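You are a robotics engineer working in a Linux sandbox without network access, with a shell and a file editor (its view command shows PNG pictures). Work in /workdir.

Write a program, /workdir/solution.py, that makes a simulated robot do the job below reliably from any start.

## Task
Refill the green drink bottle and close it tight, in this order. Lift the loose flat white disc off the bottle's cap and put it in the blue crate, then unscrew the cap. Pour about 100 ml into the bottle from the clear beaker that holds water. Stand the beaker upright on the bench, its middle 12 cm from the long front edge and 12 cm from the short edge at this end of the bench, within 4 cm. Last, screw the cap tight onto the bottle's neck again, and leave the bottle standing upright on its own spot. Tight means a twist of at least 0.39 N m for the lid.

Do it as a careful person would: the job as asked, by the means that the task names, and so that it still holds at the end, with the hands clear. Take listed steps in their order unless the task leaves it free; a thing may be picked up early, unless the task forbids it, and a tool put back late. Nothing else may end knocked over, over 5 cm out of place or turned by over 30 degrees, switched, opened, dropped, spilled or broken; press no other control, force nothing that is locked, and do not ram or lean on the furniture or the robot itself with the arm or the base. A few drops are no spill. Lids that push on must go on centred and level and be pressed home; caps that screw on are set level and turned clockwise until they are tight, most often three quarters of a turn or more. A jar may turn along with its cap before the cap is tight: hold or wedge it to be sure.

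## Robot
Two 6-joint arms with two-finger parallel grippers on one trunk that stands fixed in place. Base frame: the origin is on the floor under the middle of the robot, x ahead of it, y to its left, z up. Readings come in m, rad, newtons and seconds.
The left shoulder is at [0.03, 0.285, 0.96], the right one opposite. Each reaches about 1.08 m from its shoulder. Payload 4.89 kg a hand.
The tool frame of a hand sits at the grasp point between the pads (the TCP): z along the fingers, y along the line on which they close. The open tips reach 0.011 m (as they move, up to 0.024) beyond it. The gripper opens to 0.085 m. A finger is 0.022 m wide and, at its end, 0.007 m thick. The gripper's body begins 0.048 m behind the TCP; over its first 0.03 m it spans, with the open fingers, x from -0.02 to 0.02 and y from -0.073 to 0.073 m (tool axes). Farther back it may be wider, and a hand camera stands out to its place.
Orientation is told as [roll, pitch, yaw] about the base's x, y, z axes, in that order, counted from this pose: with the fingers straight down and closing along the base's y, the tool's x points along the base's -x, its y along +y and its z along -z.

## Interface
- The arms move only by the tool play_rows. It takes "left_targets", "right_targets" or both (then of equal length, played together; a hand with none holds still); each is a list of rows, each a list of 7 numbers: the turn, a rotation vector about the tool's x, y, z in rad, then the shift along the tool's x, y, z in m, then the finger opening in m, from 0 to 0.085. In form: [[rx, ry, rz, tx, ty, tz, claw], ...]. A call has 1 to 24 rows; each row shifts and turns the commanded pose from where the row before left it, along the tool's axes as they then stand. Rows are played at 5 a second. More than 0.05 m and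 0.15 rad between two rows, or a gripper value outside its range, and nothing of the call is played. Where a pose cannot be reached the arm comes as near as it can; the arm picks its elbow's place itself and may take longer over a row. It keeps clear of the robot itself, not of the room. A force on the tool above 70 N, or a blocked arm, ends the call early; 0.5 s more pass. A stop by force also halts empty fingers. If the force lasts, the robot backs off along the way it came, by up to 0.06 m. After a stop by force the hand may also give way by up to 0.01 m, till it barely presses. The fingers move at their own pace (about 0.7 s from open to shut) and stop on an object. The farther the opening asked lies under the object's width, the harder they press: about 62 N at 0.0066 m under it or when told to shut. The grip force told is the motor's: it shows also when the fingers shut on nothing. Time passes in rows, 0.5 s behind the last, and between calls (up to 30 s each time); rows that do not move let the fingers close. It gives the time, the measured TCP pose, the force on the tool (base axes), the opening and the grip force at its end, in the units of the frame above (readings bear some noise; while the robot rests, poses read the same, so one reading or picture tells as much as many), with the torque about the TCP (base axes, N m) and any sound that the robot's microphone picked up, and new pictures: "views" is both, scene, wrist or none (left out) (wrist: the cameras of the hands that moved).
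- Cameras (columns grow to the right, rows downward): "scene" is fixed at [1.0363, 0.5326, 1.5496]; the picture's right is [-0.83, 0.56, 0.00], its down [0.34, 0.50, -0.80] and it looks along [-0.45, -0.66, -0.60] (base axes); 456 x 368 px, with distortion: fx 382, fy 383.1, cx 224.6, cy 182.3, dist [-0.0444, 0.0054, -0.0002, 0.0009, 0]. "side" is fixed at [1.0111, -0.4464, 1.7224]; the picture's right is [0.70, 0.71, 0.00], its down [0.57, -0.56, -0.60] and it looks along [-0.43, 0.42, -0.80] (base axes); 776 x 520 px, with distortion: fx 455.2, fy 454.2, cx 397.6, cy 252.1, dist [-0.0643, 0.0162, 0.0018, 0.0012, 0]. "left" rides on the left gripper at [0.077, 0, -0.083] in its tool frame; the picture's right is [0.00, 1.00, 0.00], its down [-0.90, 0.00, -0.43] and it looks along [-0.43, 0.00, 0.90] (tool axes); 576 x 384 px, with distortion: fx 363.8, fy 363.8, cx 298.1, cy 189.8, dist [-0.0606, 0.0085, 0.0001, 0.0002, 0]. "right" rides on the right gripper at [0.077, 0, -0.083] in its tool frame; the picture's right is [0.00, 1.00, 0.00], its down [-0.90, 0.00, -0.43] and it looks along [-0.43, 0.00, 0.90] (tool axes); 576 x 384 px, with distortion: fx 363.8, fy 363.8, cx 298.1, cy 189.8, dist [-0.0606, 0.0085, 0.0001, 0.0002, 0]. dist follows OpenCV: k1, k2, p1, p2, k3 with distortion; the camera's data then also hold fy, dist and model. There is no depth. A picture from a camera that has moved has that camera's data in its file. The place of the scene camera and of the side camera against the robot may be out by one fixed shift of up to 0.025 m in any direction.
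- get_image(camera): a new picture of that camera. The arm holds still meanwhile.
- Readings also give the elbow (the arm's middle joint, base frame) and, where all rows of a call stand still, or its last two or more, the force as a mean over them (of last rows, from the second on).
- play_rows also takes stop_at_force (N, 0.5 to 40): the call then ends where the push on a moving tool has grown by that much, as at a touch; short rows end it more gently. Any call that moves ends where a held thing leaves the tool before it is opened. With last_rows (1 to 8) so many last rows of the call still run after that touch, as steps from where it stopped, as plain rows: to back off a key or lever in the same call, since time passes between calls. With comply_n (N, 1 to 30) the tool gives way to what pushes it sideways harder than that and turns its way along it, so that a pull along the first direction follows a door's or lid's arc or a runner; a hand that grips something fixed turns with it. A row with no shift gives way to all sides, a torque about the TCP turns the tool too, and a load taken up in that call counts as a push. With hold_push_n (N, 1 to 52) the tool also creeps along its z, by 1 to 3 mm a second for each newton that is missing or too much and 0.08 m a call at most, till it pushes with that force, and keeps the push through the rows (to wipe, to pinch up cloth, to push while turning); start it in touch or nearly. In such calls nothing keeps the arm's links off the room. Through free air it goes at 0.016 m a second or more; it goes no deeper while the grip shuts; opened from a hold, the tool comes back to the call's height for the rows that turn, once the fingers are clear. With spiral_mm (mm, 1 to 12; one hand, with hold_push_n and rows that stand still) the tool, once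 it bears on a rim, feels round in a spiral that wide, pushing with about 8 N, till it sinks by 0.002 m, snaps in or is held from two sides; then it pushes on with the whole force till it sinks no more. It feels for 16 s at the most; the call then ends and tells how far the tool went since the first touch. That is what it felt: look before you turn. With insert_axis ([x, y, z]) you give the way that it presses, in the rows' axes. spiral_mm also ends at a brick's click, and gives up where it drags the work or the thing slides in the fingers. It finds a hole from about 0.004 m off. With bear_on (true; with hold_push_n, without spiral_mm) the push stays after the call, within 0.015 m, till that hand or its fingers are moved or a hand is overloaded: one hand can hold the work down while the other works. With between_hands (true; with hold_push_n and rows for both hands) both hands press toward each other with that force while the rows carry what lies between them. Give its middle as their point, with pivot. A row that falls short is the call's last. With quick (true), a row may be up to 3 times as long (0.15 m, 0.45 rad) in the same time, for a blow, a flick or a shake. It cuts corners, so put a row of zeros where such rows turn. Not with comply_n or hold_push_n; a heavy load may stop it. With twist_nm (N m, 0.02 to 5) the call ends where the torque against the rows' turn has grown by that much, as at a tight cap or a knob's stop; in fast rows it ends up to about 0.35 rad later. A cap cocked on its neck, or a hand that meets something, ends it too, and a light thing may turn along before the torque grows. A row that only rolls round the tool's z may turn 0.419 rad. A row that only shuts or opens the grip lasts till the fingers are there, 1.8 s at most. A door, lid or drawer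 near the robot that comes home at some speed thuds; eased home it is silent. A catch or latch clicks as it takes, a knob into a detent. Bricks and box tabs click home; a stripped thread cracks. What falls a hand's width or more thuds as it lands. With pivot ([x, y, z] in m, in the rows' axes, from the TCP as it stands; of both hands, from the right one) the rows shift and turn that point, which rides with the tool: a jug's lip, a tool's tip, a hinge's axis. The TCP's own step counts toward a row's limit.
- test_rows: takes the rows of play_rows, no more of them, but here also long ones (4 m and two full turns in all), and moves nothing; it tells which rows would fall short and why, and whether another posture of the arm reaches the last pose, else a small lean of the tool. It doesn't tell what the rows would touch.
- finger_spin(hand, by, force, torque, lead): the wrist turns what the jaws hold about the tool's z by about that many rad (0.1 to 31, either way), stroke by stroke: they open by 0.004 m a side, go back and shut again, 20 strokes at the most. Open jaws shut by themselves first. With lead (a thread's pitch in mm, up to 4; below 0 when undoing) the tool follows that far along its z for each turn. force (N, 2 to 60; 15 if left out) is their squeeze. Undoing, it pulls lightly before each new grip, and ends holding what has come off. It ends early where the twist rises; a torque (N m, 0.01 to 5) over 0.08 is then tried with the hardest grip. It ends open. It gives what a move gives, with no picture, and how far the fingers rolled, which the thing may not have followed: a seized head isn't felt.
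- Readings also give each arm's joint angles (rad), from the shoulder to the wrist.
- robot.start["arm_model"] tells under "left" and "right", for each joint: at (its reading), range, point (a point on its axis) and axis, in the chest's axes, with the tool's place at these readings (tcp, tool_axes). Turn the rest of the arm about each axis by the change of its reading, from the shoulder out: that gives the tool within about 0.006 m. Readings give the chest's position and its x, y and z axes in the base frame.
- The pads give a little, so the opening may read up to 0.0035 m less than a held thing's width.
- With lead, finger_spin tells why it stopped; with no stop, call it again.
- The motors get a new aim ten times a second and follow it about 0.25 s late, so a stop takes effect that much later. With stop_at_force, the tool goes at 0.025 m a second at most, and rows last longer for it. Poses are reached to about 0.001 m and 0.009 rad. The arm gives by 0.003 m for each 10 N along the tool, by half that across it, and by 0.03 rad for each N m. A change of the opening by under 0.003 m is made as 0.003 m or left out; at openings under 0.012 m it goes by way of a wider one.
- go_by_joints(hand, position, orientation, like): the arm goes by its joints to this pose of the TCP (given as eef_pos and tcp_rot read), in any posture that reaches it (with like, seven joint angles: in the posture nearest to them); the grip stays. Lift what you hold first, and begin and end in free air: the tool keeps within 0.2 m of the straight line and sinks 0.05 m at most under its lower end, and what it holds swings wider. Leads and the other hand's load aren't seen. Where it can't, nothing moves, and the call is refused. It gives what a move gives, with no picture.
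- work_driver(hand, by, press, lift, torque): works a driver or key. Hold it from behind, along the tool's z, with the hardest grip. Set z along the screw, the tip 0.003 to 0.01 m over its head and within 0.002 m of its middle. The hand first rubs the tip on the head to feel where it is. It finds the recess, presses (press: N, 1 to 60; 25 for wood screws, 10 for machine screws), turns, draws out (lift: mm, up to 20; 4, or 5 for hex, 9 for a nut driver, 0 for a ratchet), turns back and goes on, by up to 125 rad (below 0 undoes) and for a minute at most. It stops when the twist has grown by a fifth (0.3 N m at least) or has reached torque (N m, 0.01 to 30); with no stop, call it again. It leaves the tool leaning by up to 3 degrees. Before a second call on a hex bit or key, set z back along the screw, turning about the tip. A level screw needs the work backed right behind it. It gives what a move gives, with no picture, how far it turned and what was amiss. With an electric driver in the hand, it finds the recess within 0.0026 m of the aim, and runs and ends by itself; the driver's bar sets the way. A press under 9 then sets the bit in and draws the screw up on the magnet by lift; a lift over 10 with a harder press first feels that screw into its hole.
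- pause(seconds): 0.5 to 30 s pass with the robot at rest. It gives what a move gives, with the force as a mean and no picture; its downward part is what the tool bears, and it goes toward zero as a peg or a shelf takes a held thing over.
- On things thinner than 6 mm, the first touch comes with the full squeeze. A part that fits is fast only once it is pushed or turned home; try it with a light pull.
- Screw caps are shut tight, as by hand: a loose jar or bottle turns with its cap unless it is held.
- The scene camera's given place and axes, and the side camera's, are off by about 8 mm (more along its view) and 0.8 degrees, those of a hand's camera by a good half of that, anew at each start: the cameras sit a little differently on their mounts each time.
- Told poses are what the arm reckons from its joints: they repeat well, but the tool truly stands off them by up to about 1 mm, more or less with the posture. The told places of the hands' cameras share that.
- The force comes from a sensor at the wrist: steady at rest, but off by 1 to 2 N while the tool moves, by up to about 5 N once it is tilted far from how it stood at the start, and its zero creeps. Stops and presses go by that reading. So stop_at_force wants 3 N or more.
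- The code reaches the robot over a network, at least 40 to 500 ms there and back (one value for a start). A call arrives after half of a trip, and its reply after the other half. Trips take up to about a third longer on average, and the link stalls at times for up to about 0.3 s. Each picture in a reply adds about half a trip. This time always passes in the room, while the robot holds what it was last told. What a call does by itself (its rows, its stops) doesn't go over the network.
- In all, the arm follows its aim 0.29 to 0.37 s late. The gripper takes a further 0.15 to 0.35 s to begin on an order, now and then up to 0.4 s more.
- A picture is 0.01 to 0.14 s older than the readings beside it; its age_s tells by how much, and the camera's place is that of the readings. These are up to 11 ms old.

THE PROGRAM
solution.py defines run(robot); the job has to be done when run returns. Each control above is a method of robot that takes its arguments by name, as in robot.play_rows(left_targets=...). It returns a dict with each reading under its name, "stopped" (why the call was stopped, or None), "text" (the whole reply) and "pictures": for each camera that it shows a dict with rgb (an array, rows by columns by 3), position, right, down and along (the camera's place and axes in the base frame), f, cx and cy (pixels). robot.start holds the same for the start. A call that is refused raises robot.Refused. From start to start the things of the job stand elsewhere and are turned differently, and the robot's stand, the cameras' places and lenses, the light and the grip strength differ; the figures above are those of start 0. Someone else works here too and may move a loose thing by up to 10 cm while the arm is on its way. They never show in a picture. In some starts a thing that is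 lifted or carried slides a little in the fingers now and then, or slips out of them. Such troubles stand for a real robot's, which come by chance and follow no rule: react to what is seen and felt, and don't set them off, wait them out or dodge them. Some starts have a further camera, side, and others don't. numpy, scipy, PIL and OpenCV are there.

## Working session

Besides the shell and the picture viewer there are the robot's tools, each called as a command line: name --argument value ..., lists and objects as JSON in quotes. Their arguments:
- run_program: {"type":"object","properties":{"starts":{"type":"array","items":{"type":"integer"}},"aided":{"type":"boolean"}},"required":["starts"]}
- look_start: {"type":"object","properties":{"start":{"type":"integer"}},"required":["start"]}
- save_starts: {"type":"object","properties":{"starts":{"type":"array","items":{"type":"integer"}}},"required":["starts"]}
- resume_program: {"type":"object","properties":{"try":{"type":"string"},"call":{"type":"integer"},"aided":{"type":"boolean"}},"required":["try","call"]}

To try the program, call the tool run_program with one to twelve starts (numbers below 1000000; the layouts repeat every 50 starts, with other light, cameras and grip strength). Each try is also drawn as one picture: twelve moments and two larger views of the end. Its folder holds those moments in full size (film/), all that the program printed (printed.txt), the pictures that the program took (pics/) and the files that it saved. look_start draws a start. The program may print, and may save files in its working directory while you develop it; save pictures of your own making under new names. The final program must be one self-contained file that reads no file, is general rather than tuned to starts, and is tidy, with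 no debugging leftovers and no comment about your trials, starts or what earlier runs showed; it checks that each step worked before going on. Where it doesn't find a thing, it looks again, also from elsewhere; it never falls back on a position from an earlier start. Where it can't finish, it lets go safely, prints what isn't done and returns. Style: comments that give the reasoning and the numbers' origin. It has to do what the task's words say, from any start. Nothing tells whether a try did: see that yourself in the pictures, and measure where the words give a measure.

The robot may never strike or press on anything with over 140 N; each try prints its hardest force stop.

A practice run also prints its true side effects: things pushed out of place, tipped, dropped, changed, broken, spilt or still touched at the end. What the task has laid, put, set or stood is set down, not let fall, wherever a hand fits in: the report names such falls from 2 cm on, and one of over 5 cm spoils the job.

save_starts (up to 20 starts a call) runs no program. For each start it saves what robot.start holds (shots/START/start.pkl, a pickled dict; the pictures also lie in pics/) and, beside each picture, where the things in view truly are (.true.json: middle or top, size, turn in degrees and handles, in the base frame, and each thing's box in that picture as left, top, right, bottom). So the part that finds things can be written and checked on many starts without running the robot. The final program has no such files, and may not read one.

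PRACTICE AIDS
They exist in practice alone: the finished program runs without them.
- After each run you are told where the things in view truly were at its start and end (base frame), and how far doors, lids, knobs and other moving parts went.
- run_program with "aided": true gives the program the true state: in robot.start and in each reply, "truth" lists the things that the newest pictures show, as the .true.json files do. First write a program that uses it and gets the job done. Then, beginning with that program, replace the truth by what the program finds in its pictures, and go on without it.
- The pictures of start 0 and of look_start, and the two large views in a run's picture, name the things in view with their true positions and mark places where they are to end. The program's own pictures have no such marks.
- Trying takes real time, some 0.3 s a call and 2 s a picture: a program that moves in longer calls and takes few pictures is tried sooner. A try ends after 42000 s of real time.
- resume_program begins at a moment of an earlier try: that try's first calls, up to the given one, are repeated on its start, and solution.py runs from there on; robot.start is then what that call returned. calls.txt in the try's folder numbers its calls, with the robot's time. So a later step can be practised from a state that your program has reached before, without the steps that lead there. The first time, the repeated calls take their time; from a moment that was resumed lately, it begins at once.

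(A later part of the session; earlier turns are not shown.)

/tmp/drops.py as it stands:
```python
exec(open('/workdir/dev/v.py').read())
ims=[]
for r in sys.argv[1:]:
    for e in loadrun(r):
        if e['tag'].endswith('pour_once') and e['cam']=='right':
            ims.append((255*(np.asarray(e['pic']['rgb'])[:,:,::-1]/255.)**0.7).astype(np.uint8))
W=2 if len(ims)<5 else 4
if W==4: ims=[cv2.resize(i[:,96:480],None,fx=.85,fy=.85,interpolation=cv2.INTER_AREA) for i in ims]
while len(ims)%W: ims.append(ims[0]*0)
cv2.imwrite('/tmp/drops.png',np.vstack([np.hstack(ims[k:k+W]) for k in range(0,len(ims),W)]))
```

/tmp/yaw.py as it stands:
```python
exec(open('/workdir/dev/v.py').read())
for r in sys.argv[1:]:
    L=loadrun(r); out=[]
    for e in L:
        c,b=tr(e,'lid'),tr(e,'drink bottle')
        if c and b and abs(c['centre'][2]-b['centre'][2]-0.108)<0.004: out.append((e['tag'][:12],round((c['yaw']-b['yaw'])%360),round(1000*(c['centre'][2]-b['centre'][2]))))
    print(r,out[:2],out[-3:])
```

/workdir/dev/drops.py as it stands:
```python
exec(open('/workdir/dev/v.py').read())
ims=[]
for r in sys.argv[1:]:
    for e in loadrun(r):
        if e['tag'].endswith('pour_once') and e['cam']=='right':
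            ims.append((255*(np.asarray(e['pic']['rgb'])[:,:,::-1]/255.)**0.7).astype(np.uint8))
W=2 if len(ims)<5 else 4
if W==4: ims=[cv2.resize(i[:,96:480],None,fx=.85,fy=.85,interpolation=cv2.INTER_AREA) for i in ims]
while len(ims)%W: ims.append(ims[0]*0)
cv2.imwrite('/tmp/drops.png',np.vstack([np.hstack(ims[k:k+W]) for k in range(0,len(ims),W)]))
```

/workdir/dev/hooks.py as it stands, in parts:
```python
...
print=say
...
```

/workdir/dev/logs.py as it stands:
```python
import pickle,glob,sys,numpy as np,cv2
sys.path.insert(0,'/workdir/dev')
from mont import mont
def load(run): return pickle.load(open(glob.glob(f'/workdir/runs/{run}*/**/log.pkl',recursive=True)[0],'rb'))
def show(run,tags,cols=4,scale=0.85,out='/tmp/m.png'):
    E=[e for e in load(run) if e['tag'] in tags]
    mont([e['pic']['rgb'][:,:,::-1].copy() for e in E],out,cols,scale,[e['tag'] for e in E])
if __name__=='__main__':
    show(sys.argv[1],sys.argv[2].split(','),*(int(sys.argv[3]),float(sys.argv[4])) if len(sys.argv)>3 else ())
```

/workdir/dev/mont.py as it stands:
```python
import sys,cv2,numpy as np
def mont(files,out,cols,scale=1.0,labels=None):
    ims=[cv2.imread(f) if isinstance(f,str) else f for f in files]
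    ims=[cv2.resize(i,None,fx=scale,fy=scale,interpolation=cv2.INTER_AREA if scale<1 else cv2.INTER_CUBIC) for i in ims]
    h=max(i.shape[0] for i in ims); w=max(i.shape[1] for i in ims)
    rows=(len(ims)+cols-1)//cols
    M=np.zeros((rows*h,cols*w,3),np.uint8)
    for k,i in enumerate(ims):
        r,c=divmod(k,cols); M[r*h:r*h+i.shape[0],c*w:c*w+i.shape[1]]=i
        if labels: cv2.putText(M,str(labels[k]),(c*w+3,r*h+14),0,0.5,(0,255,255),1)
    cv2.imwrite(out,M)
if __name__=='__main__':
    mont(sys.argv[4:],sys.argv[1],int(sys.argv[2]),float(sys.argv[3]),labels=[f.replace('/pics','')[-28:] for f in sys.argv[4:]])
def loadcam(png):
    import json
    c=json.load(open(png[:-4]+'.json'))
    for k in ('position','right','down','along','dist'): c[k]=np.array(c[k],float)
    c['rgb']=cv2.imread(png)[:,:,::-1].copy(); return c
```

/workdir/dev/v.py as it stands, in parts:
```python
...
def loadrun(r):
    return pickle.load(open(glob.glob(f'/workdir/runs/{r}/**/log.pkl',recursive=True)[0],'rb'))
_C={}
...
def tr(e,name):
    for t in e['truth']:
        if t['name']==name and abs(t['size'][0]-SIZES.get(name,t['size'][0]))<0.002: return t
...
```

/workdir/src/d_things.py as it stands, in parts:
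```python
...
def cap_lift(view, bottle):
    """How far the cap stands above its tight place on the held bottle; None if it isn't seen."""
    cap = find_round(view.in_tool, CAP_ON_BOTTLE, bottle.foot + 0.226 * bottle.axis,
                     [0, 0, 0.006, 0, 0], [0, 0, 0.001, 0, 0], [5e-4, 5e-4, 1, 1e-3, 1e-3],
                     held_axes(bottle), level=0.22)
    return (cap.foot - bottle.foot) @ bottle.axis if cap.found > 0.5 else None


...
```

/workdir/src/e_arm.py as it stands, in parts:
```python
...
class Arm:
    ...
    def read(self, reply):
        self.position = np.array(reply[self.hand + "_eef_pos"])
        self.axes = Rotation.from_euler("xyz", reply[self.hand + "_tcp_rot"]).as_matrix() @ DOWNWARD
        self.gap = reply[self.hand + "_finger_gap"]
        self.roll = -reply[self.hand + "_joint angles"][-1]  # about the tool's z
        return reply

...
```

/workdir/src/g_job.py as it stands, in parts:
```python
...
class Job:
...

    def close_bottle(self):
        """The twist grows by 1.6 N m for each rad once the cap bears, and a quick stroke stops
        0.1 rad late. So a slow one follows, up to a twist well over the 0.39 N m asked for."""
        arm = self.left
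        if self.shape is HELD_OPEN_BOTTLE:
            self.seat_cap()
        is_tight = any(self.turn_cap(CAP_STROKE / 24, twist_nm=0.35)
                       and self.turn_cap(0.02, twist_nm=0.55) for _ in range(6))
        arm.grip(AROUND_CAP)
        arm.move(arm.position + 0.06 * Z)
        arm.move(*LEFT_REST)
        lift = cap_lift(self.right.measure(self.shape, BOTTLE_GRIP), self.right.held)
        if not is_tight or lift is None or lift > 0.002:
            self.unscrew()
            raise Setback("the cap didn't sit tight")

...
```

run_program --starts '[34,39]' --aided true

```text
start 34: the program ran to its end; ended at 356 s after 189 calls; force stops 0; side effects: none; picture: runs/033_start34/film.png
truly, at the start (base frame, m): plastic lid middle [0.91, -0.015, 1.014], turned -90.0 degrees; sample crate middle [0.658, -0.024, 0.83], turned -93.0 degrees; drink bottle middle [0.91, -0.015, 0.892], turned -35.0 degrees; beaker middle [0.761, 0.166, 0.841], turned -90.0 degrees; lab bench middle [0.977, -1.515, 0.39], turned -90.0 degrees
truly, at the end (base frame, m): plastic lid middle [0.598, 0.006, 0.789], turned -28.0 degrees; sample crate middle [0.658, -0.024, 0.83], turned -93.0 degrees; drink bottle middle [0.909, -0.014, 0.892], turned -36.0 degrees; beaker middle [0.619, 0.245, 0.841], turned -89.0 degrees; lab bench middle [0.977, -1.515, 0.39], turned -90.0 degrees; lid middle [0.909, -0.014, 1.0], turned -6.0 degrees; sample bag middle [0.744, -0.048, 0.842], turned -3.0 degrees; sample bag middle [0.73, -0.07, 0.836], turned -3.0 degrees; sample bag middle [0.738, -0.036, 0.837], turned -3.0 degrees; sample bag middle [0.734, -0.012, 0.845], turned -3.0 degrees; sample bag middle [0.747, 0.001, 0.841], turned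 -3.0 degrees; sample bag middle [0.742, 0.024, 0.848], turned -3.0 degrees; sample bag middle [0.737, 0.038, 0.845], turned -3.0 degrees; silica gel packet middle [0.854, -0.312, 0.783], turned -84.0 degrees; test order form middle [0.774, -0.36, 0.78], its own corners [[0.743, -0.464, 0.78], [0.862, -0.423, 0.78], [0.804, -0.257, 0.78], [0.686, -0.297, 0.78]], 100% lying open; lid middle [1.052, -0.197, 0.86], turned -90.0 degrees
 211.8 STROKE of 100 water 246 onset 60.0
 232.3 POURED gone 102

start 39: the program ran to its end; ended at 479 s after 239 calls; force stops 0; side effects: none; picture: runs/033_start39/film.png
truly, at the start (base frame, m): plastic lid middle [0.91, -0.114, 1.014], turned -90.0 degrees; sample crate middle [0.646, -0.125, 0.83], turned 152.0 degrees; drink bottle middle [0.91, -0.114, 0.892], turned -35.0 degrees; beaker middle [0.565, 0.218, 0.841], turned -72.0 degrees; lab bench middle [0.977, -1.615, 0.39], turned -90.0 degrees
truly, at the end (base frame, m): plastic lid middle [0.699, -0.089, 0.789], turned -142.0 degrees; sample crate middle [0.646, -0.125, 0.83], turned 152.0 degrees; drink bottle middle [0.913, -0.115, 0.892], turned -40.0 degrees; beaker middle [0.621, 0.146, 0.841], turned -70.0 degrees; lab bench middle [0.977, -1.615, 0.39], turned -90.0 degrees; lid middle [0.913, -0.115, 1.0], turned 2.0 degrees; sample bag middle [0.67, -0.222, 0.845], turned -118.0 degrees; sample bag middle [0.655, -0.221, 0.848], turned -118.0 degrees; sample bag middle [0.632, -0.216, 0.841], turned -118.0 degrees; sample bag middle [0.626, -0.199, 0.845], turned -118.0 degrees; sample bag middle [0.602, -0.193, 0.837], turned -118.0 degrees; sample bag middle [0.589, -0.193, 0.842], turned -118.0 degrees; sample bag middle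 [0.574, -0.172, 0.836], turned -118.0 degrees; silica gel packet middle [0.854, -0.412, 0.783], turned -84.0 degrees; test order form middle [0.774, -0.46, 0.78], its own corners [[0.744, -0.564, 0.78], [0.862, -0.523, 0.78], [0.804, -0.356, 0.78], [0.686, -0.397, 0.78]], 100% lying open; lid middle [1.052, -0.297, 0.86], turned -90.0 degrees
 236.8 STROKE of 100 water 333 onset 51.7
 257.6 POURED gone 102
 371.2 Trying again: the bottle had slid in the fingers.
```

```bash
cd /workdir && sed -i 's/if cap.found > 0.5 else None/if cap.found > 0.62 else None/' src/d_things.py; for s in 34 39; do echo == $s; grep -E "unscrew|close_bottle|cap_lift|Trying|SOUND" runs/033_start$s/log.txt | sed -E "s/stopped in row//; s/\(left hand\): the (force on the tool changed|torque grew by the amount)//; s/close_bottle/cb/; s/<genexpr>\///" | cut -c1-190; done; sed -i "s/e\['tag'\]\[:12\]/e['tag'][-12:]/" /tmp/yaw.py; cat > dev/turn.py <<'EOF'
exec(open('/workdir/dev/v.py').read())
for d in sorted(glob.glob('/workdir/runs/'+sys.argv[1]+'_*')):
    r=os.path.basename(d); L=loadrun(r)
    a=[e for e in L if e['tag'].endswith('seat_cap') and tr(e,'lid') and tr(e,'drink bottle')]; b=[e for e in L if e['tag']=='stand_bottle' and tr(e,'lid')]
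    if a and b: print(r[9:],round((tr(a[-1],'lid')['yaw']-tr(a[-1],'drink bottle')['yaw']-tr(b[-1],'lid')['yaw']+tr(b[-1],'drink bottle')['yaw'])%360),end='; ')
    _C.clear()
EOF
python3 dev/turn.py 033; echo; python3 dev/turn.py 029
```

```text
== 34
  89.1    held unscrew/present_bottle bottle 0.84 moved [ 0.2 -0.9  1.8] [ 0.1 -0.4  0.2] err [-0.3 -0.4 -0.5] tilt 0.4 0
  89.1    cap_lift 0.3
  93.0    find unscrew CAP_TOP [ 0.6 -1.1  0.5] 0.9
 252.2    find cb/seat_cap/pick_cap CAP [ 0.2 -1.6  0. ] 0.98
 254.7    find cb/seat_cap/pick_cap CAP [ 0.3 -1.8  0. ] 1.0
 257.1    find cb/seat_cap/pick_cap CAP [ 0.3 -1.6 -0. ] 1.0
 279.2    held cb/seat_cap/present_bottle bottle 0.85 moved [-0.1 -0.   0. ] [ 0.1 -0.   0.2] err [-0.5  0.1 -0.1] tilt 0.2 0
 282.0    held cb/seat_cap cap 0.95 moved [ 0.3  0.3 -0.6] [0. 1. 0.] err [0.8 0.1 0.5] tilt 1.0 0
 286.7    cb/seat_cap play_rows {'stop_at_force': 4}  7   p [ 580.6   99.7 1162.1] F [0.9, 0.3, 0.8] M -0.02 
 290.3    cb/seat_cap play_rows {'hold_push_n': 6, 'twist_nm': 0.2} None p [ 580.5   99.4 1160. ] F [2.2, -1.9, 5.2] M 0.04 
 316.1    cb/turn_cap play_rows {'twist_nm': 0.35}  17  p [ 580.    99.5 1160.7] F [0.5, 0.1, 0.4] M -0.27 
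 325.9    cb/turn_cap play_rows {'twist_nm': 0.55}  7   p [ 580.3   99.7 1159.2] F [0.8, 0.0, 0.7] M 0.04 
 332.2    held cb bottle 0.84 moved [ 0.1  0.  -0.2] [ 0.1 -0.   0.3] err [ 0.3 -0.1  2.1] tilt 0.4 1
 332.2    cap_lift 0.4
== 39
  98.5    held unscrew/present_bottle bottle 0.82 moved [0.3 0.1 2.2] [ 0.1 -0.1  0.3] err [ 0.2 -0.  -1. ] tilt 0.2 0
 102.1    held unscrew/present_bottle bottle 0.85 moved [-0. -0.  0.] [ 0. -0.  0.] err [-0.1  0.5 -0.7] tilt 0.4 0
 102.1    cap_lift 0.3
 106.6    find unscrew CAP_TOP [1.2 0.1 0.7] 0.92
 278.7    find cb/seat_cap/pick_cap CAP [ 1.  -1.2  0. ] 0.95
 281.6    find cb/seat_cap/pick_cap CAP [ 1.  -0.9  0.1] 0.97
 284.3    find cb/seat_cap/pick_cap CAP [ 0.8 -0.7  0.3] 0.98
 306.5    held cb/seat_cap/present_bottle bottle 0.75 moved [ 0.   0.  -0.8] [-1.2  0.1 -3.3] err [-0.9  0.   0.2] tilt 3.6 3
 309.2    held cb/seat_cap/present_bottle bottle 0.74 moved [-0.  0. -0.] [0. 0. 0.] err [-1.7 -0.6  0.5] tilt 0.2 0
 327.8    held cb/seat_cap/present_bottle/regrip_bottle/stand_bottle bottle 0.73 moved [ 0. -0. -0.] [-0. -0. -0.] err [-0.7  0.2  0.9] tilt 0.3 0
 332.3    cb/seat_cap/present_bottle/regrip_bottle/stand_bottle play_rows {'stop_at_force': 4}  7 (right hand): the force on the tool changed p [ 911.3 -113.8  925.9] F [-0.3, 1.5, 1.5] M -0
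 340.2    find cb/seat_cap/present_bottle/regrip_bottle/stand_bottle BOTTLE [ 0.1 -0.4  0.3] 0.93
 344.8    find cb/seat_cap/present_bottle/regrip_bottle/pick_bottle BOTTLE [-0.1 -0.8  0.3] 0.97
 348.4    find cb/seat_cap/present_bottle/regrip_bottle/pick_bottle BOTTLE [ 0.  -0.9  0.3] 0.94
 350.9    find cb/seat_cap/present_bottle/regrip_bottle/pick_bottle BOTTLE [ 0.1 -0.   0.3] 0.87
 371.2 Trying again: the bottle had slid in the fingers.
 382.5    held cb/seat_cap/present_bottle bottle 0.85 moved [-2.9  0.1  0.2] [-0.9  0.1 -2.6] err [-0.4 -0.2 -0.2] tilt 2.6 2
 385.9    held cb/seat_cap/present_bottle bottle 0.83 moved [-0. -0.  0.] [ 0. -0.  0.] err [-0.2 -0.2 -0.2] tilt 0.2 0
 390.4    held cb/seat_cap cap 0.85 moved [ 1.2  0.1 -4. ] [-0.4  1.1  0. ] err [-0.2  0.2  1.6] tilt 1.2 0
 393.5    held cb/seat_cap cap 0.95 moved [-0.3 -0.   0.3] [ 0.3 -0.1 -0. ] err [-0.4  0.3  0.6] tilt 0.5 2
 398.4    cb/seat_cap play_rows {'stop_at_force': 4}  5   p [ 580.2   99.7 1168.1] F [0.1, 0.1, 0.1] M 0.01 
 405.8    cb/seat_cap play_rows {'hold_push_n': 8, 'spiral_mm': 4}  4 (left hand): it sank and bears again, or is p [ 580.2  102.  1156.1] F [0.8, -0.7, 1.3] M -0.01 
 411.2    cb/seat_cap play_rows {'hold_push_n': 6, 'twist_nm': 0.2} None p [ 580.7   99.8 1152.9] F [2.1, -2.0, 5.9] M 0.02 
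 438.1    cb/turn_cap play_rows {'twist_nm': 0.35}  17  p [ 580.1  100.2 1155.1] F [0.7, -0.4, -0.4] M -0.34 
 447.9    cb/turn_cap play_rows {'twist_nm': 0.55}  6   p [ 580.4  100.2 1155. ] F [0.8, -0.8, -0.7] M 0.12 
 454.6    held cb bottle 0.77 moved [ 0.2 -0.  -0.2] [0.1 0.  0.2] err [-1.5 -0.3  5. ] tilt 0.4 1
 454.6    cap_lift 0.2
34 260; 39 259; 
24 270; 25 271; 26 268; 28 271; 29 269; 30 271; 32 270; 36 271; 37 268; 38 269; 39 270; 
```

```bash
cd /workdir && sed -i 's/twist_nm=0.55) for _ in range(6))/twist_nm=0.65) for _ in range(6))/' src/g_job.py && python3 dev/drops.py 029_start{24,25,26,28,29,30,32,36,37,38,39} 033_start34
```

```text
(no output)
```

View /tmp/drops.png

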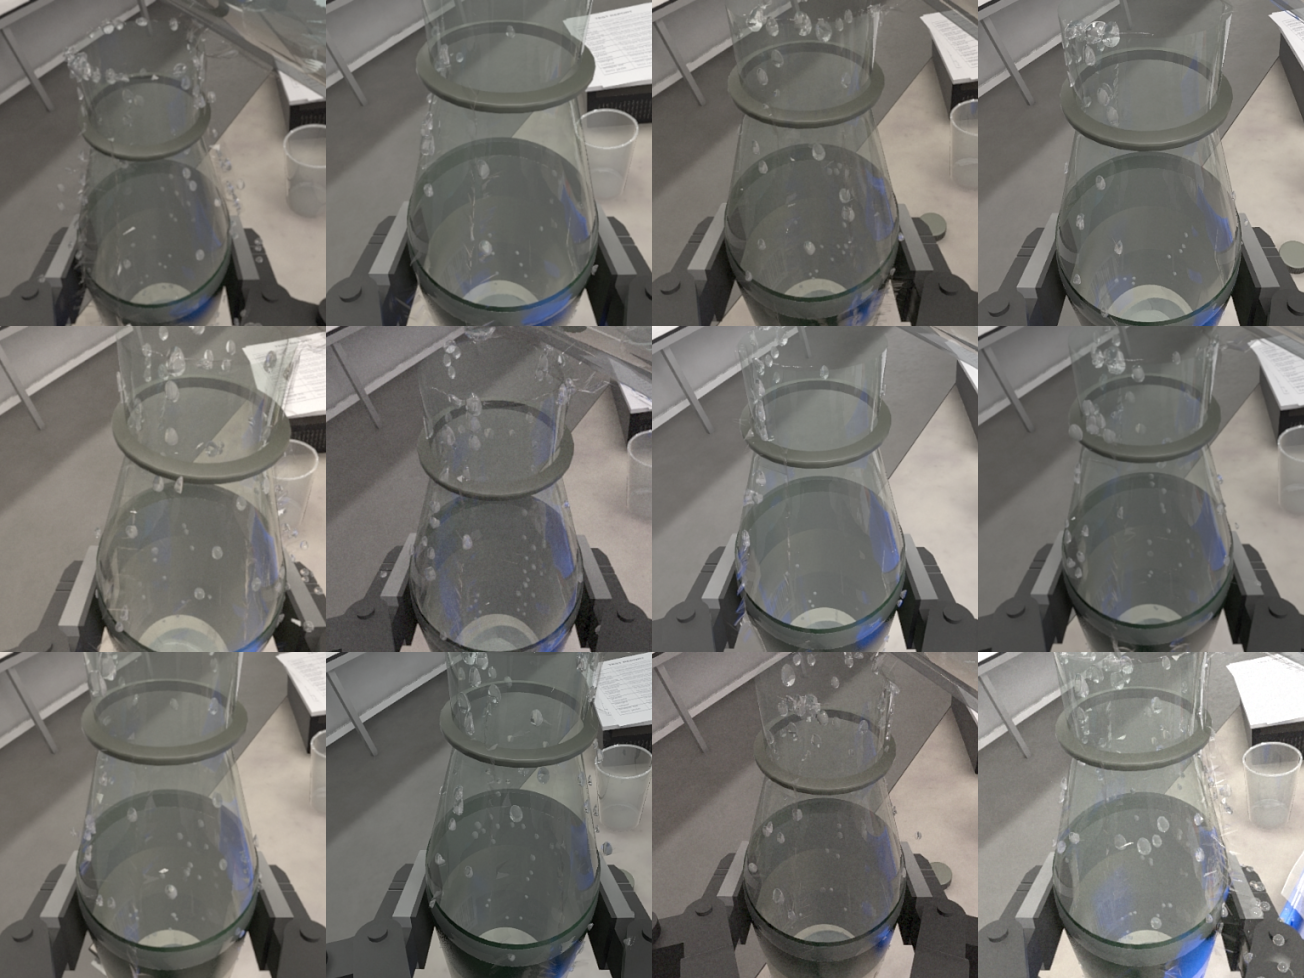

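```bash
cd /workdir; ls; cat build.sh; wc -l src/*.py; cat src/a_geometry.py src/b_edges.py
```

```text
build.sh
dev
pics
runs
shots
solution.py
src
start0
#!/bin/sh
# ./build.sh            the final program;   ./build.sh dev   with the development hooks
cd /workdir; cat src/*.py > solution.py
if [ "$1" = dev ]; then cat dev/hooks.py dev/exp.py >> solution.py; rm -rf /tmp/expids; mkdir -m 777 /tmp/expids; fi
python3 -c "import ast;ast.parse(open('/workdir/solution.py').read())"
   42 src/a_geometry.py
  232 src/b_edges.py
   58 src/c_camera.py
  166 src/d_things.py
  161 src/e_arm.py
   32 src/f_pour.py
  608 src/g_job.py
 1299 total
import copy
import math
from collections import namedtuple

import cv2
import numpy as np
from scipy.optimize import least_squares, minimize
from scipy.spatial.transform import Rotation

X, Y, Z = np.eye(3)
DOWNWARD = np.diag([-1.0, 1.0, -1.0])  # the tool's axes at roll = pitch = yaw = 0


def turn(vector):
    return cv2.Rodrigues(np.asarray(vector, float))[0]


def turn_vector(axes):
    return Rotation.from_matrix(axes).as_rotvec()


def unit(vector):
    return vector / np.linalg.norm(vector, axis=-1, keepdims=True)


def heading(degrees):
    return np.array([math.cos(math.radians(degrees)), math.sin(math.radians(degrees)), 0.0])


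def bearing(vector):
    return math.degrees(math.atan2(vector[1], vector[0]))


def at_height(point, height):
    return np.array([point[0], point[1], height])


def tool_axes(yaw, dip, camera_up=False):
    """Fingers along the heading yaw, dip degrees under the level, closing sideways."""
    along = heading(yaw) * math.cos(math.radians(dip)) - Z * math.sin(math.radians(dip))
    across = heading(yaw - 90 if camera_up else yaw + 90)
    return np.column_stack([np.cross(across, along), across, along])


# ---------------------------------------------------------------------------------------------
# Pictures. Everything is found the same way: the known edges of a thing are projected into the
# picture, tried at many places (search), and then drawn onto the edges seen there (fit).
# ---------------------------------------------------------------------------------------------

BLACK, WHITE = 12, 248  # grey values beyond these are mostly grain, or burnt out
CLEAR_SLOPE = 0.04  # an edge is clear where the brightness changes by this share in a pixel
EDGE_NOISE = 0.4  # pixels


class View:
    """A picture with the lens and the pose of its camera (axes: right, down, along)."""

    def __init__(self, picture, position, axes):
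        self.position, self.axes = position, axes
        self.focal = np.array([picture["f"], picture.get("fy", picture["f"])])
        self.centre = np.array([picture["cx"], picture["cy"]])
        self.distortion = np.array(picture.get("dist", np.zeros(5)), float)
        self.rgb = cv2.GaussianBlur(np.asarray(picture["rgb"], np.float32), (0, 0), 0.6)
        self.blurred_slopes = {}
        self.free = np.ones(self.rgb.shape[:2], np.float32)  # 0 where something is in the way
        self.burnt_out = cv2.erode(np.float32(self.rgb.min(-1) > WHITE), np.ones((3, 3)))

    def placed(self, position, axes):
        """The same picture from another pose."""
        view = copy.copy(self)
        view.position, view.axes = position, axes
        return view

    def slopes(self, blur):
        """Slopes along columns and rows, scaled so that a step is as strong at any blur. They
        are taken of the logarithm, where an edge is as strong in dim light as in bright light."""
        if blur not in self.blurred_slopes:
            image = cv2.GaussianBlur(np.log(self.rgb + BLACK), (0, 0), blur)
            scale = math.hypot(blur, 1) / math.hypot(1, 1) / 8
            self.blurred_slopes[blur] = [cv2.Sobel(image, -1, k, 1 - k) * scale for k in (1, 0)]
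        return self.blurred_slopes[blur]

    def project(self, points):
        local = (points - self.position) @ self.axes
        flat = np.clip(local[..., :2] / np.maximum(local[..., 2:], 1e-3), -1.5, 1.5)
        x, y = flat[..., 0], flat[..., 1]
        k1, k2, p1, p2, k3 = self.distortion
        r2 = x * x + y * y
        gain = 1 + r2 * (k1 + r2 * (k2 + r2 * k3))
        bent = np.stack([x * gain + 2 * p1 * x * y + p2 * (r2 + 2 * x * x),
                         y * gain + 2 * p2 * x * y + p1 * (r2 + 2 * y * y)], -1)
        return bent * self.focal + self.centre

    def on_level(self, pixel, height):
        """Roughly where a pixel's line of sight meets a level."""
        ray = self.axes @ np.append((pixel - self.centre) / self.focal, 1)
        return self.position + ray * (height - self.position[2]) / ray[2]

    def hide(self, corners):
        """Leaves out of all searches what lies behind the convex body with these corners."""
        cv2.fillConvexPoly(self.free, cv2.convexHull(self.project(corners).astype(np.int32)), 0)
        return self

    def shows(self, pixels):
        size = np.array(self.rgb.shape[1::-1])
        inside = np.all((pixels >= 3) & (pixels <= size - 4), -1)
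        return inside & (sample(self.free, pixels) > 0.5)

    def trace(self, edges):
        """The pixels of edges, and unit steps across them, to their right in the picture."""
        pixels = self.project(edges.points)
        along = unit(self.project(edges.points + 1e-4 * edges.tangents) - pixels + 1e-12)
        return pixels, np.stack([-along[..., 1], along[..., 0]], -1)


def sample(image, pixels):
    grid = pixels.astype(np.float32).reshape(len(pixels), -1, 2)
    values = cv2.remap(image, grid, None, cv2.INTER_LINEAR, borderMode=cv2.BORDER_REPLICATE)
    return values.reshape(pixels.shape[:-1] + image.shape[2:])


# Points on a thing's edges, with their tangents. A sign is 1 where the picture is brighter to the
# edge's right, -1 where it is darker there, and 0 where that depends on the background.
Edges = namedtuple("Edges", "points tangents signs")


def joined(parts):
    points, tangents, signs = zip(*parts)
    return Edges(np.concatenate(points, -2), np.concatenate(tangents, -2), np.concatenate(signs))


def straight_edge(start, end, count, sign=0):
    points = np.linspace(start, end, count, axis=-2)
    tangents = np.broadcast_to(unit(end - start)[..., None, :], points.shape)
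    return Edges(points, tangents, np.full(count, sign))


def contrast(slopes, signs):
    """How well slopes across edges, in three colours, agree with the edges' signs."""
    return np.where(signs == 0, np.sqrt((slopes ** 2).mean(-1)), signs * slopes.mean(-1))


def edge_score(view, edges, full, blur=1):
    """The share of the edges, 0 to 1, that the picture bears out; a slope of full counts as 1."""
    pixels, across = view.trace(edges)
    by_column, by_row = (sample(image, pixels) for image in view.slopes(blur))
    cos, sin = across[..., :1].astype(np.float32), across[..., 1:].astype(np.float32)
    crossing, running = by_column * cos + by_row * sin, by_row * cos - by_column * sin
    # A true edge adds up over neighbouring points and has no slope along itself; clutter has.
    crossing = (crossing[..., :-2, :] + crossing[..., 1:-1, :] + crossing[..., 2:, :]) / 3
    votes = contrast(crossing, edges.signs[1:-1]) - contrast(running[..., 1:-1, :], 0)
    votes = np.clip(votes / full, -0.5, 1)
    shown = view.shows(pixels[..., 1:-1, :])
    return (votes * shown).sum(-1) / np.maximum(shown.sum(-1), 0.6 * shown.shape[-1])


def grid(reaches, steps):
    """All combinations of values within the reaches about zero, one to a row."""
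    values = [step * np.arange(-round(reach / step), round(reach / step) + 1) if step else [0.0]
              for reach, step in zip(reaches, steps)]
    return np.stack(np.meshgrid(*values, indexing="ij"), -1).reshape(-1, len(values))


def search(score, reaches, steps, blur, keep=20):
    """The values within the reaches that score(values, blur) rates best. A coarse grid is tried
    on the picture blurred by so many pixels, then ever finer ones round the best so far."""
    candidates, steps = grid(reaches, steps), np.array(steps, float)
    while True:
        scores = np.concatenate([score(candidates[k:k + 1000], max(blur, 1))
                                 for k in range(0, len(candidates), 1000)])
        best = candidates[np.argsort(-scores)[:keep]]
        if blur < 1:
            return best[0]
        blur, steps = blur / 2, steps / 2
        candidates = np.unique((best[:, None] + grid(steps, steps)).reshape(-1, len(steps))
                               .round(9), axis=0)


def nearest_edges(view, edges, reach):
    """For each point, the strongest edge within reach pixels: its pixel, direction and weight."""
    pixels, across = view.trace(edges)
    along = np.stack([across[:, 1], -across[:, 0]], -1)
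    steps = np.arange(-reach - 1.5, reach + 1.51, 0.5)
    profile = np.mean([sample(view.rgb, (pixels + k * along)[:, None]
                              + steps[:, None] * across[:, None]) for k in range(-2, 3)], 0)
    slopes = (profile[:, 4:] - profile[:, :-4]) / (profile.mean(1, keepdims=True) + BLACK) / 2
    strength, steps = contrast(slopes, edges.signs[:, None]), steps[2:-2]
    before, peak, after = strength[:, :-2], strength[:, 1:-1], strength[:, 2:]
    is_peak = (peak >= before) & (peak >= after) & (peak > 0)
    best = np.argmax(is_peak * peak * np.exp(-0.5 * (steps[1:-1] / reach) ** 2), 1)
    before, peak, after, is_peak = (a[np.arange(len(best)), best]
                                    for a in (before, peak, after, is_peak))
    offsets = steps[best + 1] + 0.25 * (before - after) / np.minimum(before - 2 * peak + after, -1e-9)
    weights = np.clip(peak / CLEAR_SLOPE, 0, 1) * is_peak * view.shows(pixels)
    return pixels + (offsets * is_peak)[:, None] * across, across, weights


def fit(model, guess, spread, reaches=(3, 2, 1.5)):
    """Fits the values that model(values), a view and edges, depends on. They keep within about
    spread of zero. Gives them and the share of the shown edges that were found."""
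    values, spread = np.array(guess, float), np.array(spread, float)
    for reach in reaches:
        found, across, weights = nearest_edges(*model(values), reach)

        def misses(values):
            view, edges = model(values)
            return ((view.project(edges.points) - found) * across).sum(1)

        values = least_squares(
            lambda v: np.r_[misses(v) * weights / EDGE_NOISE, v / spread],
            values, loss="soft_l1", x_scale=spread).x
    view, edges = model(values)
    pixels = view.project(edges.points)
    shown = view.shows(pixels) & (sample(view.burnt_out, pixels) < 0.5)
    hits = shown & (np.abs(misses(values)) < 1) & (weights > 0.2)
    return values, hits.sum() / max(shown.sum(), 0.5 * len(shown))


# A round thing is told by rings about its axis and by the outlines of its walls. A ring's arc
# is counted in degrees from the side that faces the camera. Sign 1: brighter outside.
Ring = namedtuple("Ring", "height radius start end count sign", defaults=(0, 360, 48, 0))
Wall = namedtuple("Wall", "low low_radius high high_radius count sign", defaults=(12, 0))


def round_edges(shape, origin, axis, eye):
    """The edges of a round thing as seen from eye; origin and axis may hold many poses."""
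    origin, axis = (a[..., None, :] for a in np.broadcast_arrays(origin, axis))
    eye_height = ((eye - origin) * axis).sum(-1, keepdims=True)
    towards = eye - origin - eye_height * axis + 1e-9
    eye_distance = np.linalg.norm(towards, axis=-1, keepdims=True)
    front = towards / eye_distance
    side = np.cross(axis, front)
    parts = []
    for part in shape:
        if isinstance(part, Ring):
            angles = np.radians(np.linspace(part.start, part.end, part.count, False))[:, None]
            spokes = np.cos(angles) * front + np.sin(angles) * side
            parts.append(Edges(origin + part.height * axis + part.radius * spokes,
                               np.cross(axis, spokes), np.full(part.count, part.sign)))
            continue
        # The outline is where the line of sight grazes the wall.
        flare = (part.high_radius - part.low_radius) / (part.high - part.low)
        cos = np.clip((part.low_radius + flare * (eye_height - part.low)) / eye_distance, -1, 1)
        for way in (1, -1):
            spoke = cos * front + way * np.sqrt(1 - cos ** 2) * side
            ends = [(origin + height * axis + radius * spoke)[..., 0, :] for height, radius
                    in ((part.low, part.low_radius), (part.high, part.high_radius))]
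            parts.append(straight_edge(*ends[::way], part.count, part.sign))
    return joined(parts)


# Where a round thing is: the middle of its foot, its axis, and the share of its edges found.
Place = namedtuple("Place", "foot axis found", defaults=(Z, 0))


def find_round(view, shape, origin, reaches, steps, spread, axes=np.eye(3), level=0, full=0.04,
               doubt=lambda values: 0):
    """Looks for a round thing whose axis runs near the third of the axes and passes origin, level
    above its foot. Reaches, steps and spread hold five values each: the shifts along the axes,
    and the leans towards the first two. Unlikely values lose doubt(values) of their score."""
    def posed(values):
        axis = unit(axes[:, 2] + values[..., 3:] @ axes[:, :2].T)
        return origin + values[..., :3] @ axes.T - level * axis, axis

    def edges(values):
        return round_edges(shape, *posed(values), view.position)

    def score(values, blur):
        return edge_score(view, edges(values), full, blur) - doubt(values)

    step_in_pixels = max(steps[:3]) * view.focal[0] / np.linalg.norm(origin - view.position)
    guess = search(score, reaches, steps, 2 ** round(math.log2(step_in_pixels / 2.5)))
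    values, found = fit(lambda values: (view, edges(values)), guess, spread)
    return Place(*posed(values), found)
```

```bash
cd /workdir; cat src/c_camera.py src/d_things.py
```

```text
# ---------------------------------------------------------------------------------------------
# Hand cameras. A camera sits some millimetres off its told place, more than a cap on a neck
# allows. It always sees its own fingers, though, so its true place is taken from them.
# ---------------------------------------------------------------------------------------------

CAMERA_AT = np.array([0.0769, 0, -0.0835])  # as told, in the tool frame
CAMERA_AXES = turn(Y * -math.asin(0.4302)) @ np.column_stack([Y, -X, Z])
CAMERA_SPREAD = [0.004] * 3 + [0.005] * 3  # m and rad, by the robot's description
# Edges of the fully open finger on the +y side (mm, tool frame): from, to, points, sign.
FINGER_EDGES = [((11.4, 45.1, 7.3), (11.4, 48.6, 7.3), 6, -1),
                ((11.8, 48.7, 6.8), (11.8, 48.7, -0.2), 8, -1),
                ((-6.0, 42.8, 11.0), (7.0, 42.8, 11.0), 10, -1),
                ((-9.9, 42.3, -17.0), (-9.9, 42.3, 2.8), 14, -1),
                ((11.9, 48.8, -4.0), (11.9, 48.8, -24.4), 10, 1),
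                ((12.0, 43.8, -24.4), (12.0, 43.8, 4.8), 14, 1),
                ((11.6, 48.6, -26.9), (11.6, 45.1, -26.9), 6, 1)]


def find_mount(picture):
    """The camera's true place and axes in the tool frame, from a picture of the open fingers."""
    told = View(picture, CAMERA_AT, CAMERA_AXES)
    fingers = joined([straight_edge(np.multiply(start, scale), np.multiply(end, scale), count,
                                    sign * way)
                      for way in (1, -1) for scale in [np.array([1, way, 1]) / 1000]
                      for start, end, count, sign in FINGER_EDGES])
    shift = search(lambda shifts, blur: edge_score(
        told, fingers._replace(points=fingers.points - shifts[:, None]), 0.1, blur),
        [0.014, 0.012, 0.02], [0.002, 0.002, 0.002], blur=2)

    def mount(error):
        return CAMERA_AT + error[:3], turn(error[3:]) @ CAMERA_AXES

    error, found = fit(lambda error: (told.placed(*mount(error)), fingers),
                       np.r_[shift, 0, 0, 0], CAMERA_SPREAD, reaches=(4, 2.5, 1.5))
    return mount(error) if found > 0.7 else None


def hand_view(picture, mount, gap):
    """A hand camera's picture as a view in the base frame; in_tool is the same in the tool frame."""
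    view = View(picture, *mount)
    tip = 0.024 - 0.013 * (gap / 0.085) ** 2  # the tips swing forward as they close
    inner = gap / 2 - 0.001
    for way in (1, -1):
        pad = [(x, y, z) for x in (-0.012, 0.013) for y in (inner, inner + 0.009)
               for z in (tip + 0.001, tip - 0.04)]
        links = [(x, y, z) for x in (-0.012, 0.016) for y, z in (
            (inner + 0.004, tip - 0.022), (inner + 0.018, tip - 0.04), (inner + 0.04, -0.05),
            (0.012 + 0.3 * inner, -0.05), (inner, tip - 0.04))]
        for part in (pad, links):
            view.hide(np.array(part) * [1, way, 1])
    told_axes = np.column_stack([picture["right"], picture["down"], picture["along"]])
    axes = Rotation.from_matrix(told_axes @ CAMERA_AXES.T).as_matrix()
    tcp = np.array(picture["position"]) - axes @ CAMERA_AT
    in_base = view.placed(tcp + axes @ mount[0], axes @ mount[1])
    in_base.in_tool = view
    return in_base


# ---------------------------------------------------------------------------------------------
# The things. Heights are above a thing's own foot; the sizes were measured in close pictures.
# ---------------------------------------------------------------------------------------------

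BENCH = 0.78  # height of the bench top
BOTTLE_HEIGHT = 0.225
CAP_HEIGHT = 0.016
CAP_SEAT = 0.212  # the tight cap's lower edge on the bottle
CAP_TOP_LEVEL = CAP_SEAT + CAP_HEIGHT
BEAKER_HEIGHT = 0.122
CRATE_HALF = np.array([0.1125, 0.15])
CRATE_HEIGHT = 0.10

DISC = [Ring(0.011, 0.038, 0, 360, 44, -1), Ring(0.0107, 0.033, 110, 250, 16, 1),
        Ring(0.0109, 0.0333, -70, 70, 12, 1), Ring(0.004, 0.0073, 0, 360, 12, -1)]
BOTTLE = [Ring(0.1637, 0.030, -60, 60, 10, -1), Ring(0.1288, 0.0323, -65, 65, 14, 1),
          Ring(0.0905, 0.0323, -65, 65, 14, -1), Ring(0.047, 0.0325, -60, 60, 12, 1),
          Wall(0.05, 0.032, 0.15, 0.032, 12), Wall(0.168, 0.0285, 0.196, 0.0187, 6)]
COVERED_BOTTLE = BOTTLE + [ring._replace(height=ring.height + CAP_TOP_LEVEL) for ring in DISC]
CAP = [Ring(0.0150, 0.0187, 80, 280, 28, 1), Ring(0.0155, 0.0184, -70, 70, 16),
       Ring(0.0, 0.0192, -60, 60, 16, 1)]
CAP_TOP = [Ring(0.0155, 0.0184, 0, 360, 48)]
BEAKER = [Ring(0.1205, 0.046, 0, 360, 60), Ring(0.004, 0.0403, -70, 70, 20, 1),
          Wall(0.008, 0.0406, 0.07, 0.042, 16, 1), Wall(0.07, 0.042, 0.11, 0.043, 8, 1)]
GLASS = [Ring(0.114, 0.0395, 0, 360, 48, -1), Ring(0.114, 0.036, 0, 360, 48, 1)]
# Seen from the hand that holds them. The grip squeezes the label's rings slightly out of round.
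HELD_LABEL = [Ring(0.1595, 0.0283, -45, 50, 16, -1), Ring(0.148, 0.0298, -45, 45, 12),
              Ring(0.1679, 0.0257, 115, 245, 24), Ring(0.131, 0.0304, 160, 220, 8),
              Ring(0.0503, 0.0303, 150, 210, 14, -1), Ring(0.2074, 0.0177, -45, 35, 16, 1),
              Ring(0.2098, 0.0155, -30, 30, 10), Ring(0.1585, 0.0273, 135, 235, 12)]
HELD_OPEN_BOTTLE = HELD_LABEL + [Ring(0.2099, 0.0173, 80, 280, 16),
                                 Ring(0.2111, 0.0136, 100, 260, 20),
                                 Ring(0.2085, 0.0136, 120, 240, 16, -1)]
CAP_ON_BOTTLE = [Ring(0.2127, 0.0181, -30, 30, 12, 1), Ring(0.2289, 0.019, -35, 45, 12, -1),
                 Ring(0.2131, 0.0187, 30, 75, 8), Ring(0.2131, 0.0187, -70, -25, 8),
                 Wall(0.216, 0.019, 0.226, 0.019, 8)]
HELD_SHUT_BOTTLE = HELD_LABEL + CAP_ON_BOTTLE
HELD_CAP = [Ring(0.0148, 0.0186, 120, 240, 24), Ring(0.0144, 0.0187, -50, 60, 14, -1),
            Ring(-0.0008, 0.0189, -65, 70, 28)]
HELD_BEAKER = [Ring(0.1206, 0.0457, 185, 250, 28, -1), Ring(0.1206, 0.0457, 250, 335, 24),
               Ring(0.1206, 0.0457, -25, 25, 20, -1), Ring(0.1219, 0.0438, -25, 20, 16, -1),
               Ring(0.0036, 0.0403, -70, 70, 20), Wall(0.008, 0.0406, 0.08, 0.0421, 20)]
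WATER_RADIUS = 0.0395


def find_standing(view, shape, near, reach, least, taken=lambda feet: 0):
    """The foot of a round thing that stands upright within reach of near, at the same height and
    not on a place that is taken; None if less than the least share of its edges is seen."""
    level = np.mean([part.height for part in shape if isinstance(part, Ring)])
    middle = near + level * Z
    step = 4 * np.linalg.norm(middle - view.position) / view.focal[0]  # four pixels
    place = find_round(view, shape, middle, [reach, reach, 0, 0, 0], [step, step, 0, 0, 0],
                       [1, 1, 1e-4, 1e-4, 1e-4], level=level,
                       doubt=lambda values: taken(near + values[:, :3]))
    return place.foot if place.found >= least else None


def find_corner(view):
    """The bench's corner: its front edge runs along -y from there, its short edge along +x."""
    middle = view.on_level(view.centre, BENCH)

    def edges(shift, lengths=(0.2, 0.3)):
        corner = middle + shift @ [X, Y]
        return joined([straight_edge(corner, corner - lengths[0] * Y, 40, -1),
                       straight_edge(corner + lengths[1] * X, corner, 40, -1)])

    def score(shifts, blur):
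        # Both edges have to end at the corner.
        beyond = edges(shifts, (-0.1, -0.1))
        return (edge_score(view, edges(shifts), 0.25, blur)
                - 0.5 * edge_score(view, beyond._replace(signs=-beyond.signs), 0.25, blur))

    guess = search(score, [0.45, 0.45], [0.008, 0.008], blur=2)
    shift, found = fit(lambda shift: (view, edges(shift)), guess, [1, 1])
    corner = middle + shift @ [X, Y]
    in_sight = view.shows(view.project(corner + grid([0.02, 0.02, 0], [0.02, 0.02, 0]))).all()
    return corner if found > 0.55 and in_sight else None


class Crate:
    """The crate's place. Its axes are so turned that the half without bags lies towards +y."""

    def __init__(self, x, y, yaw):
        self.middle, self.axes = np.array([x, y, BENCH]), turn(yaw * Z)

    def points(self, shares_x, shares_y, heights):
        local = [(x * CRATE_HALF[0], y * CRATE_HALF[1], z)
                 for x in shares_x for y in shares_y for z in heights]
        return self.middle + np.array(local) @ self.axes.T

    def corners(self):
        return self.points((-1, 1), (-1, 1), (0, CRATE_HEIGHT))

    def distance(self, points):
        """How far points lie outside the walls, on the level; below zero inside."""
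        beyond = np.abs((points - self.middle) @ self.axes)[..., :2] - CRATE_HALF
        return np.linalg.norm(np.maximum(beyond, 0), axis=-1) + np.minimum(beyond.max(-1), 0)


def find_crate(view, before=None):
    """Fits the box's outline to that of the largest blue patch; None if they don't agree. Which
    half is free is told by its bare blue floor, or by how the crate was turned before."""
    red, green, blue = np.moveaxis(view.rgb + BLACK, -1, 0)
    is_blue = ((blue > 1.45 * red) & (blue > 1.3 * green)).astype(np.uint8)
    patches = cv2.findContours(is_blue, cv2.RETR_EXTERNAL, cv2.CHAIN_APPROX_SIMPLE)[0]
    if not patches:
        return None
    hull = cv2.convexHull(max(patches, key=cv2.contourArea))
    seen = cv2.fillConvexPoly(np.zeros_like(is_blue), hull, 1)

    def mismatch(values):
        corners = view.project(Crate(*values).corners())
        drawn = cv2.fillConvexPoly(np.zeros_like(seen),
                                   cv2.convexHull((corners * 16).astype(np.int32)), 1, shift=4)
        return ((drawn != seen) * view.free).sum() / (seen * view.free).sum().clip(1)

    x, y, _ = view.on_level(hull[:, 0].mean(0), BENCH + CRATE_HEIGHT / 2)
    best = min((minimize(mismatch, [x, y, yaw], method="Nelder-Mead", options=dict(
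        initial_simplex=[x, y, yaw] + np.vstack([np.zeros(3), np.diag([0.03, 0.03, 0.2])]),
        xatol=1e-3, fatol=1e-3)) for yaw in np.radians([0, 45, 90, 135])), key=lambda r: r.fun)
    both_ways = [Crate(*best.x), Crate(*best.x + [0, 0, math.pi])]
    rim = view.project(both_ways[0].points((-1, 0, 1), (-1, 0, 1), [CRATE_HEIGHT]))
    if best.fun > 0.12 or view.shows(rim).mean() < 0.4:
        return None
    if before is not None:
        return max(both_ways, key=lambda crate: crate.axes[:, 1] @ before.axes[:, 1])
    halves = [view.project(crate.points(np.linspace(-0.6, 0.6, 5), (0.2, 0.4, 0.6), [0.08]))
              for crate in both_ways]
    if min(view.shows(half).mean() for half in halves) < 0.5:
        return None
    blueness = [sample(blue / red, half)[view.shows(half)].mean() for half in halves]
    return both_ways[np.argmax(blueness)]


def find_water(view, beaker):
    """The water's depth in the upright beaker, by the far edge of its surface; or None."""
    edge = [Ring(0, WATER_RADIUS, 100, 260, 40, 1)]
    place = find_round(view, edge, beaker.foot + 0.06 * beaker.axis, [0, 0, 0.04, 0, 0],
                       [0, 0, 0.001, 0, 0], [1e-4, 1e-4, 1, 1e-4, 1e-4], full=0.1)
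    return (place.foot - beaker.foot) @ beaker.axis if place.found > 0.55 else None


def cap_lift(view, bottle):
    """How far the cap stands above its tight place on the held bottle; None if it isn't seen."""
    cap = find_round(view.in_tool, CAP_ON_BOTTLE, bottle.foot + 0.226 * bottle.axis,
                     [0, 0, 0.006, 0, 0], [0, 0, 0.001, 0, 0], [5e-4, 5e-4, 1, 1e-3, 1e-3],
                     held_axes(bottle), level=0.22)
    return (cap.foot - bottle.foot) @ bottle.axis if cap.found > 0.62 else None


def held_axes(place):
    """Axes for a held thing: square to the closing line, nearly along it, and its own axis."""
    across = unit(np.cross(Y, place.axis))
    return np.column_stack([across, np.cross(place.axis, across), place.axis])


def find_held(view, shape, expected, level):
    """Where a thing gripped at this level sits in the tool frame. It can slide and swivel
    between the pads, but hardly move along the line on which they close."""
    spread = [0.01, 0.0015, 0.01, 0.15, 0.02]
    return find_round(view.in_tool, shape, expected.foot + level * expected.axis,
                      [0.014, 0, 0.012, 0.27, 0], [0.002, 0.002, 0.002, 0.03, 0.02], spread,
                      held_axes(expected), level,
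                      doubt=lambda values: 0.06 * np.linalg.norm(values / spread, axis=-1))
```

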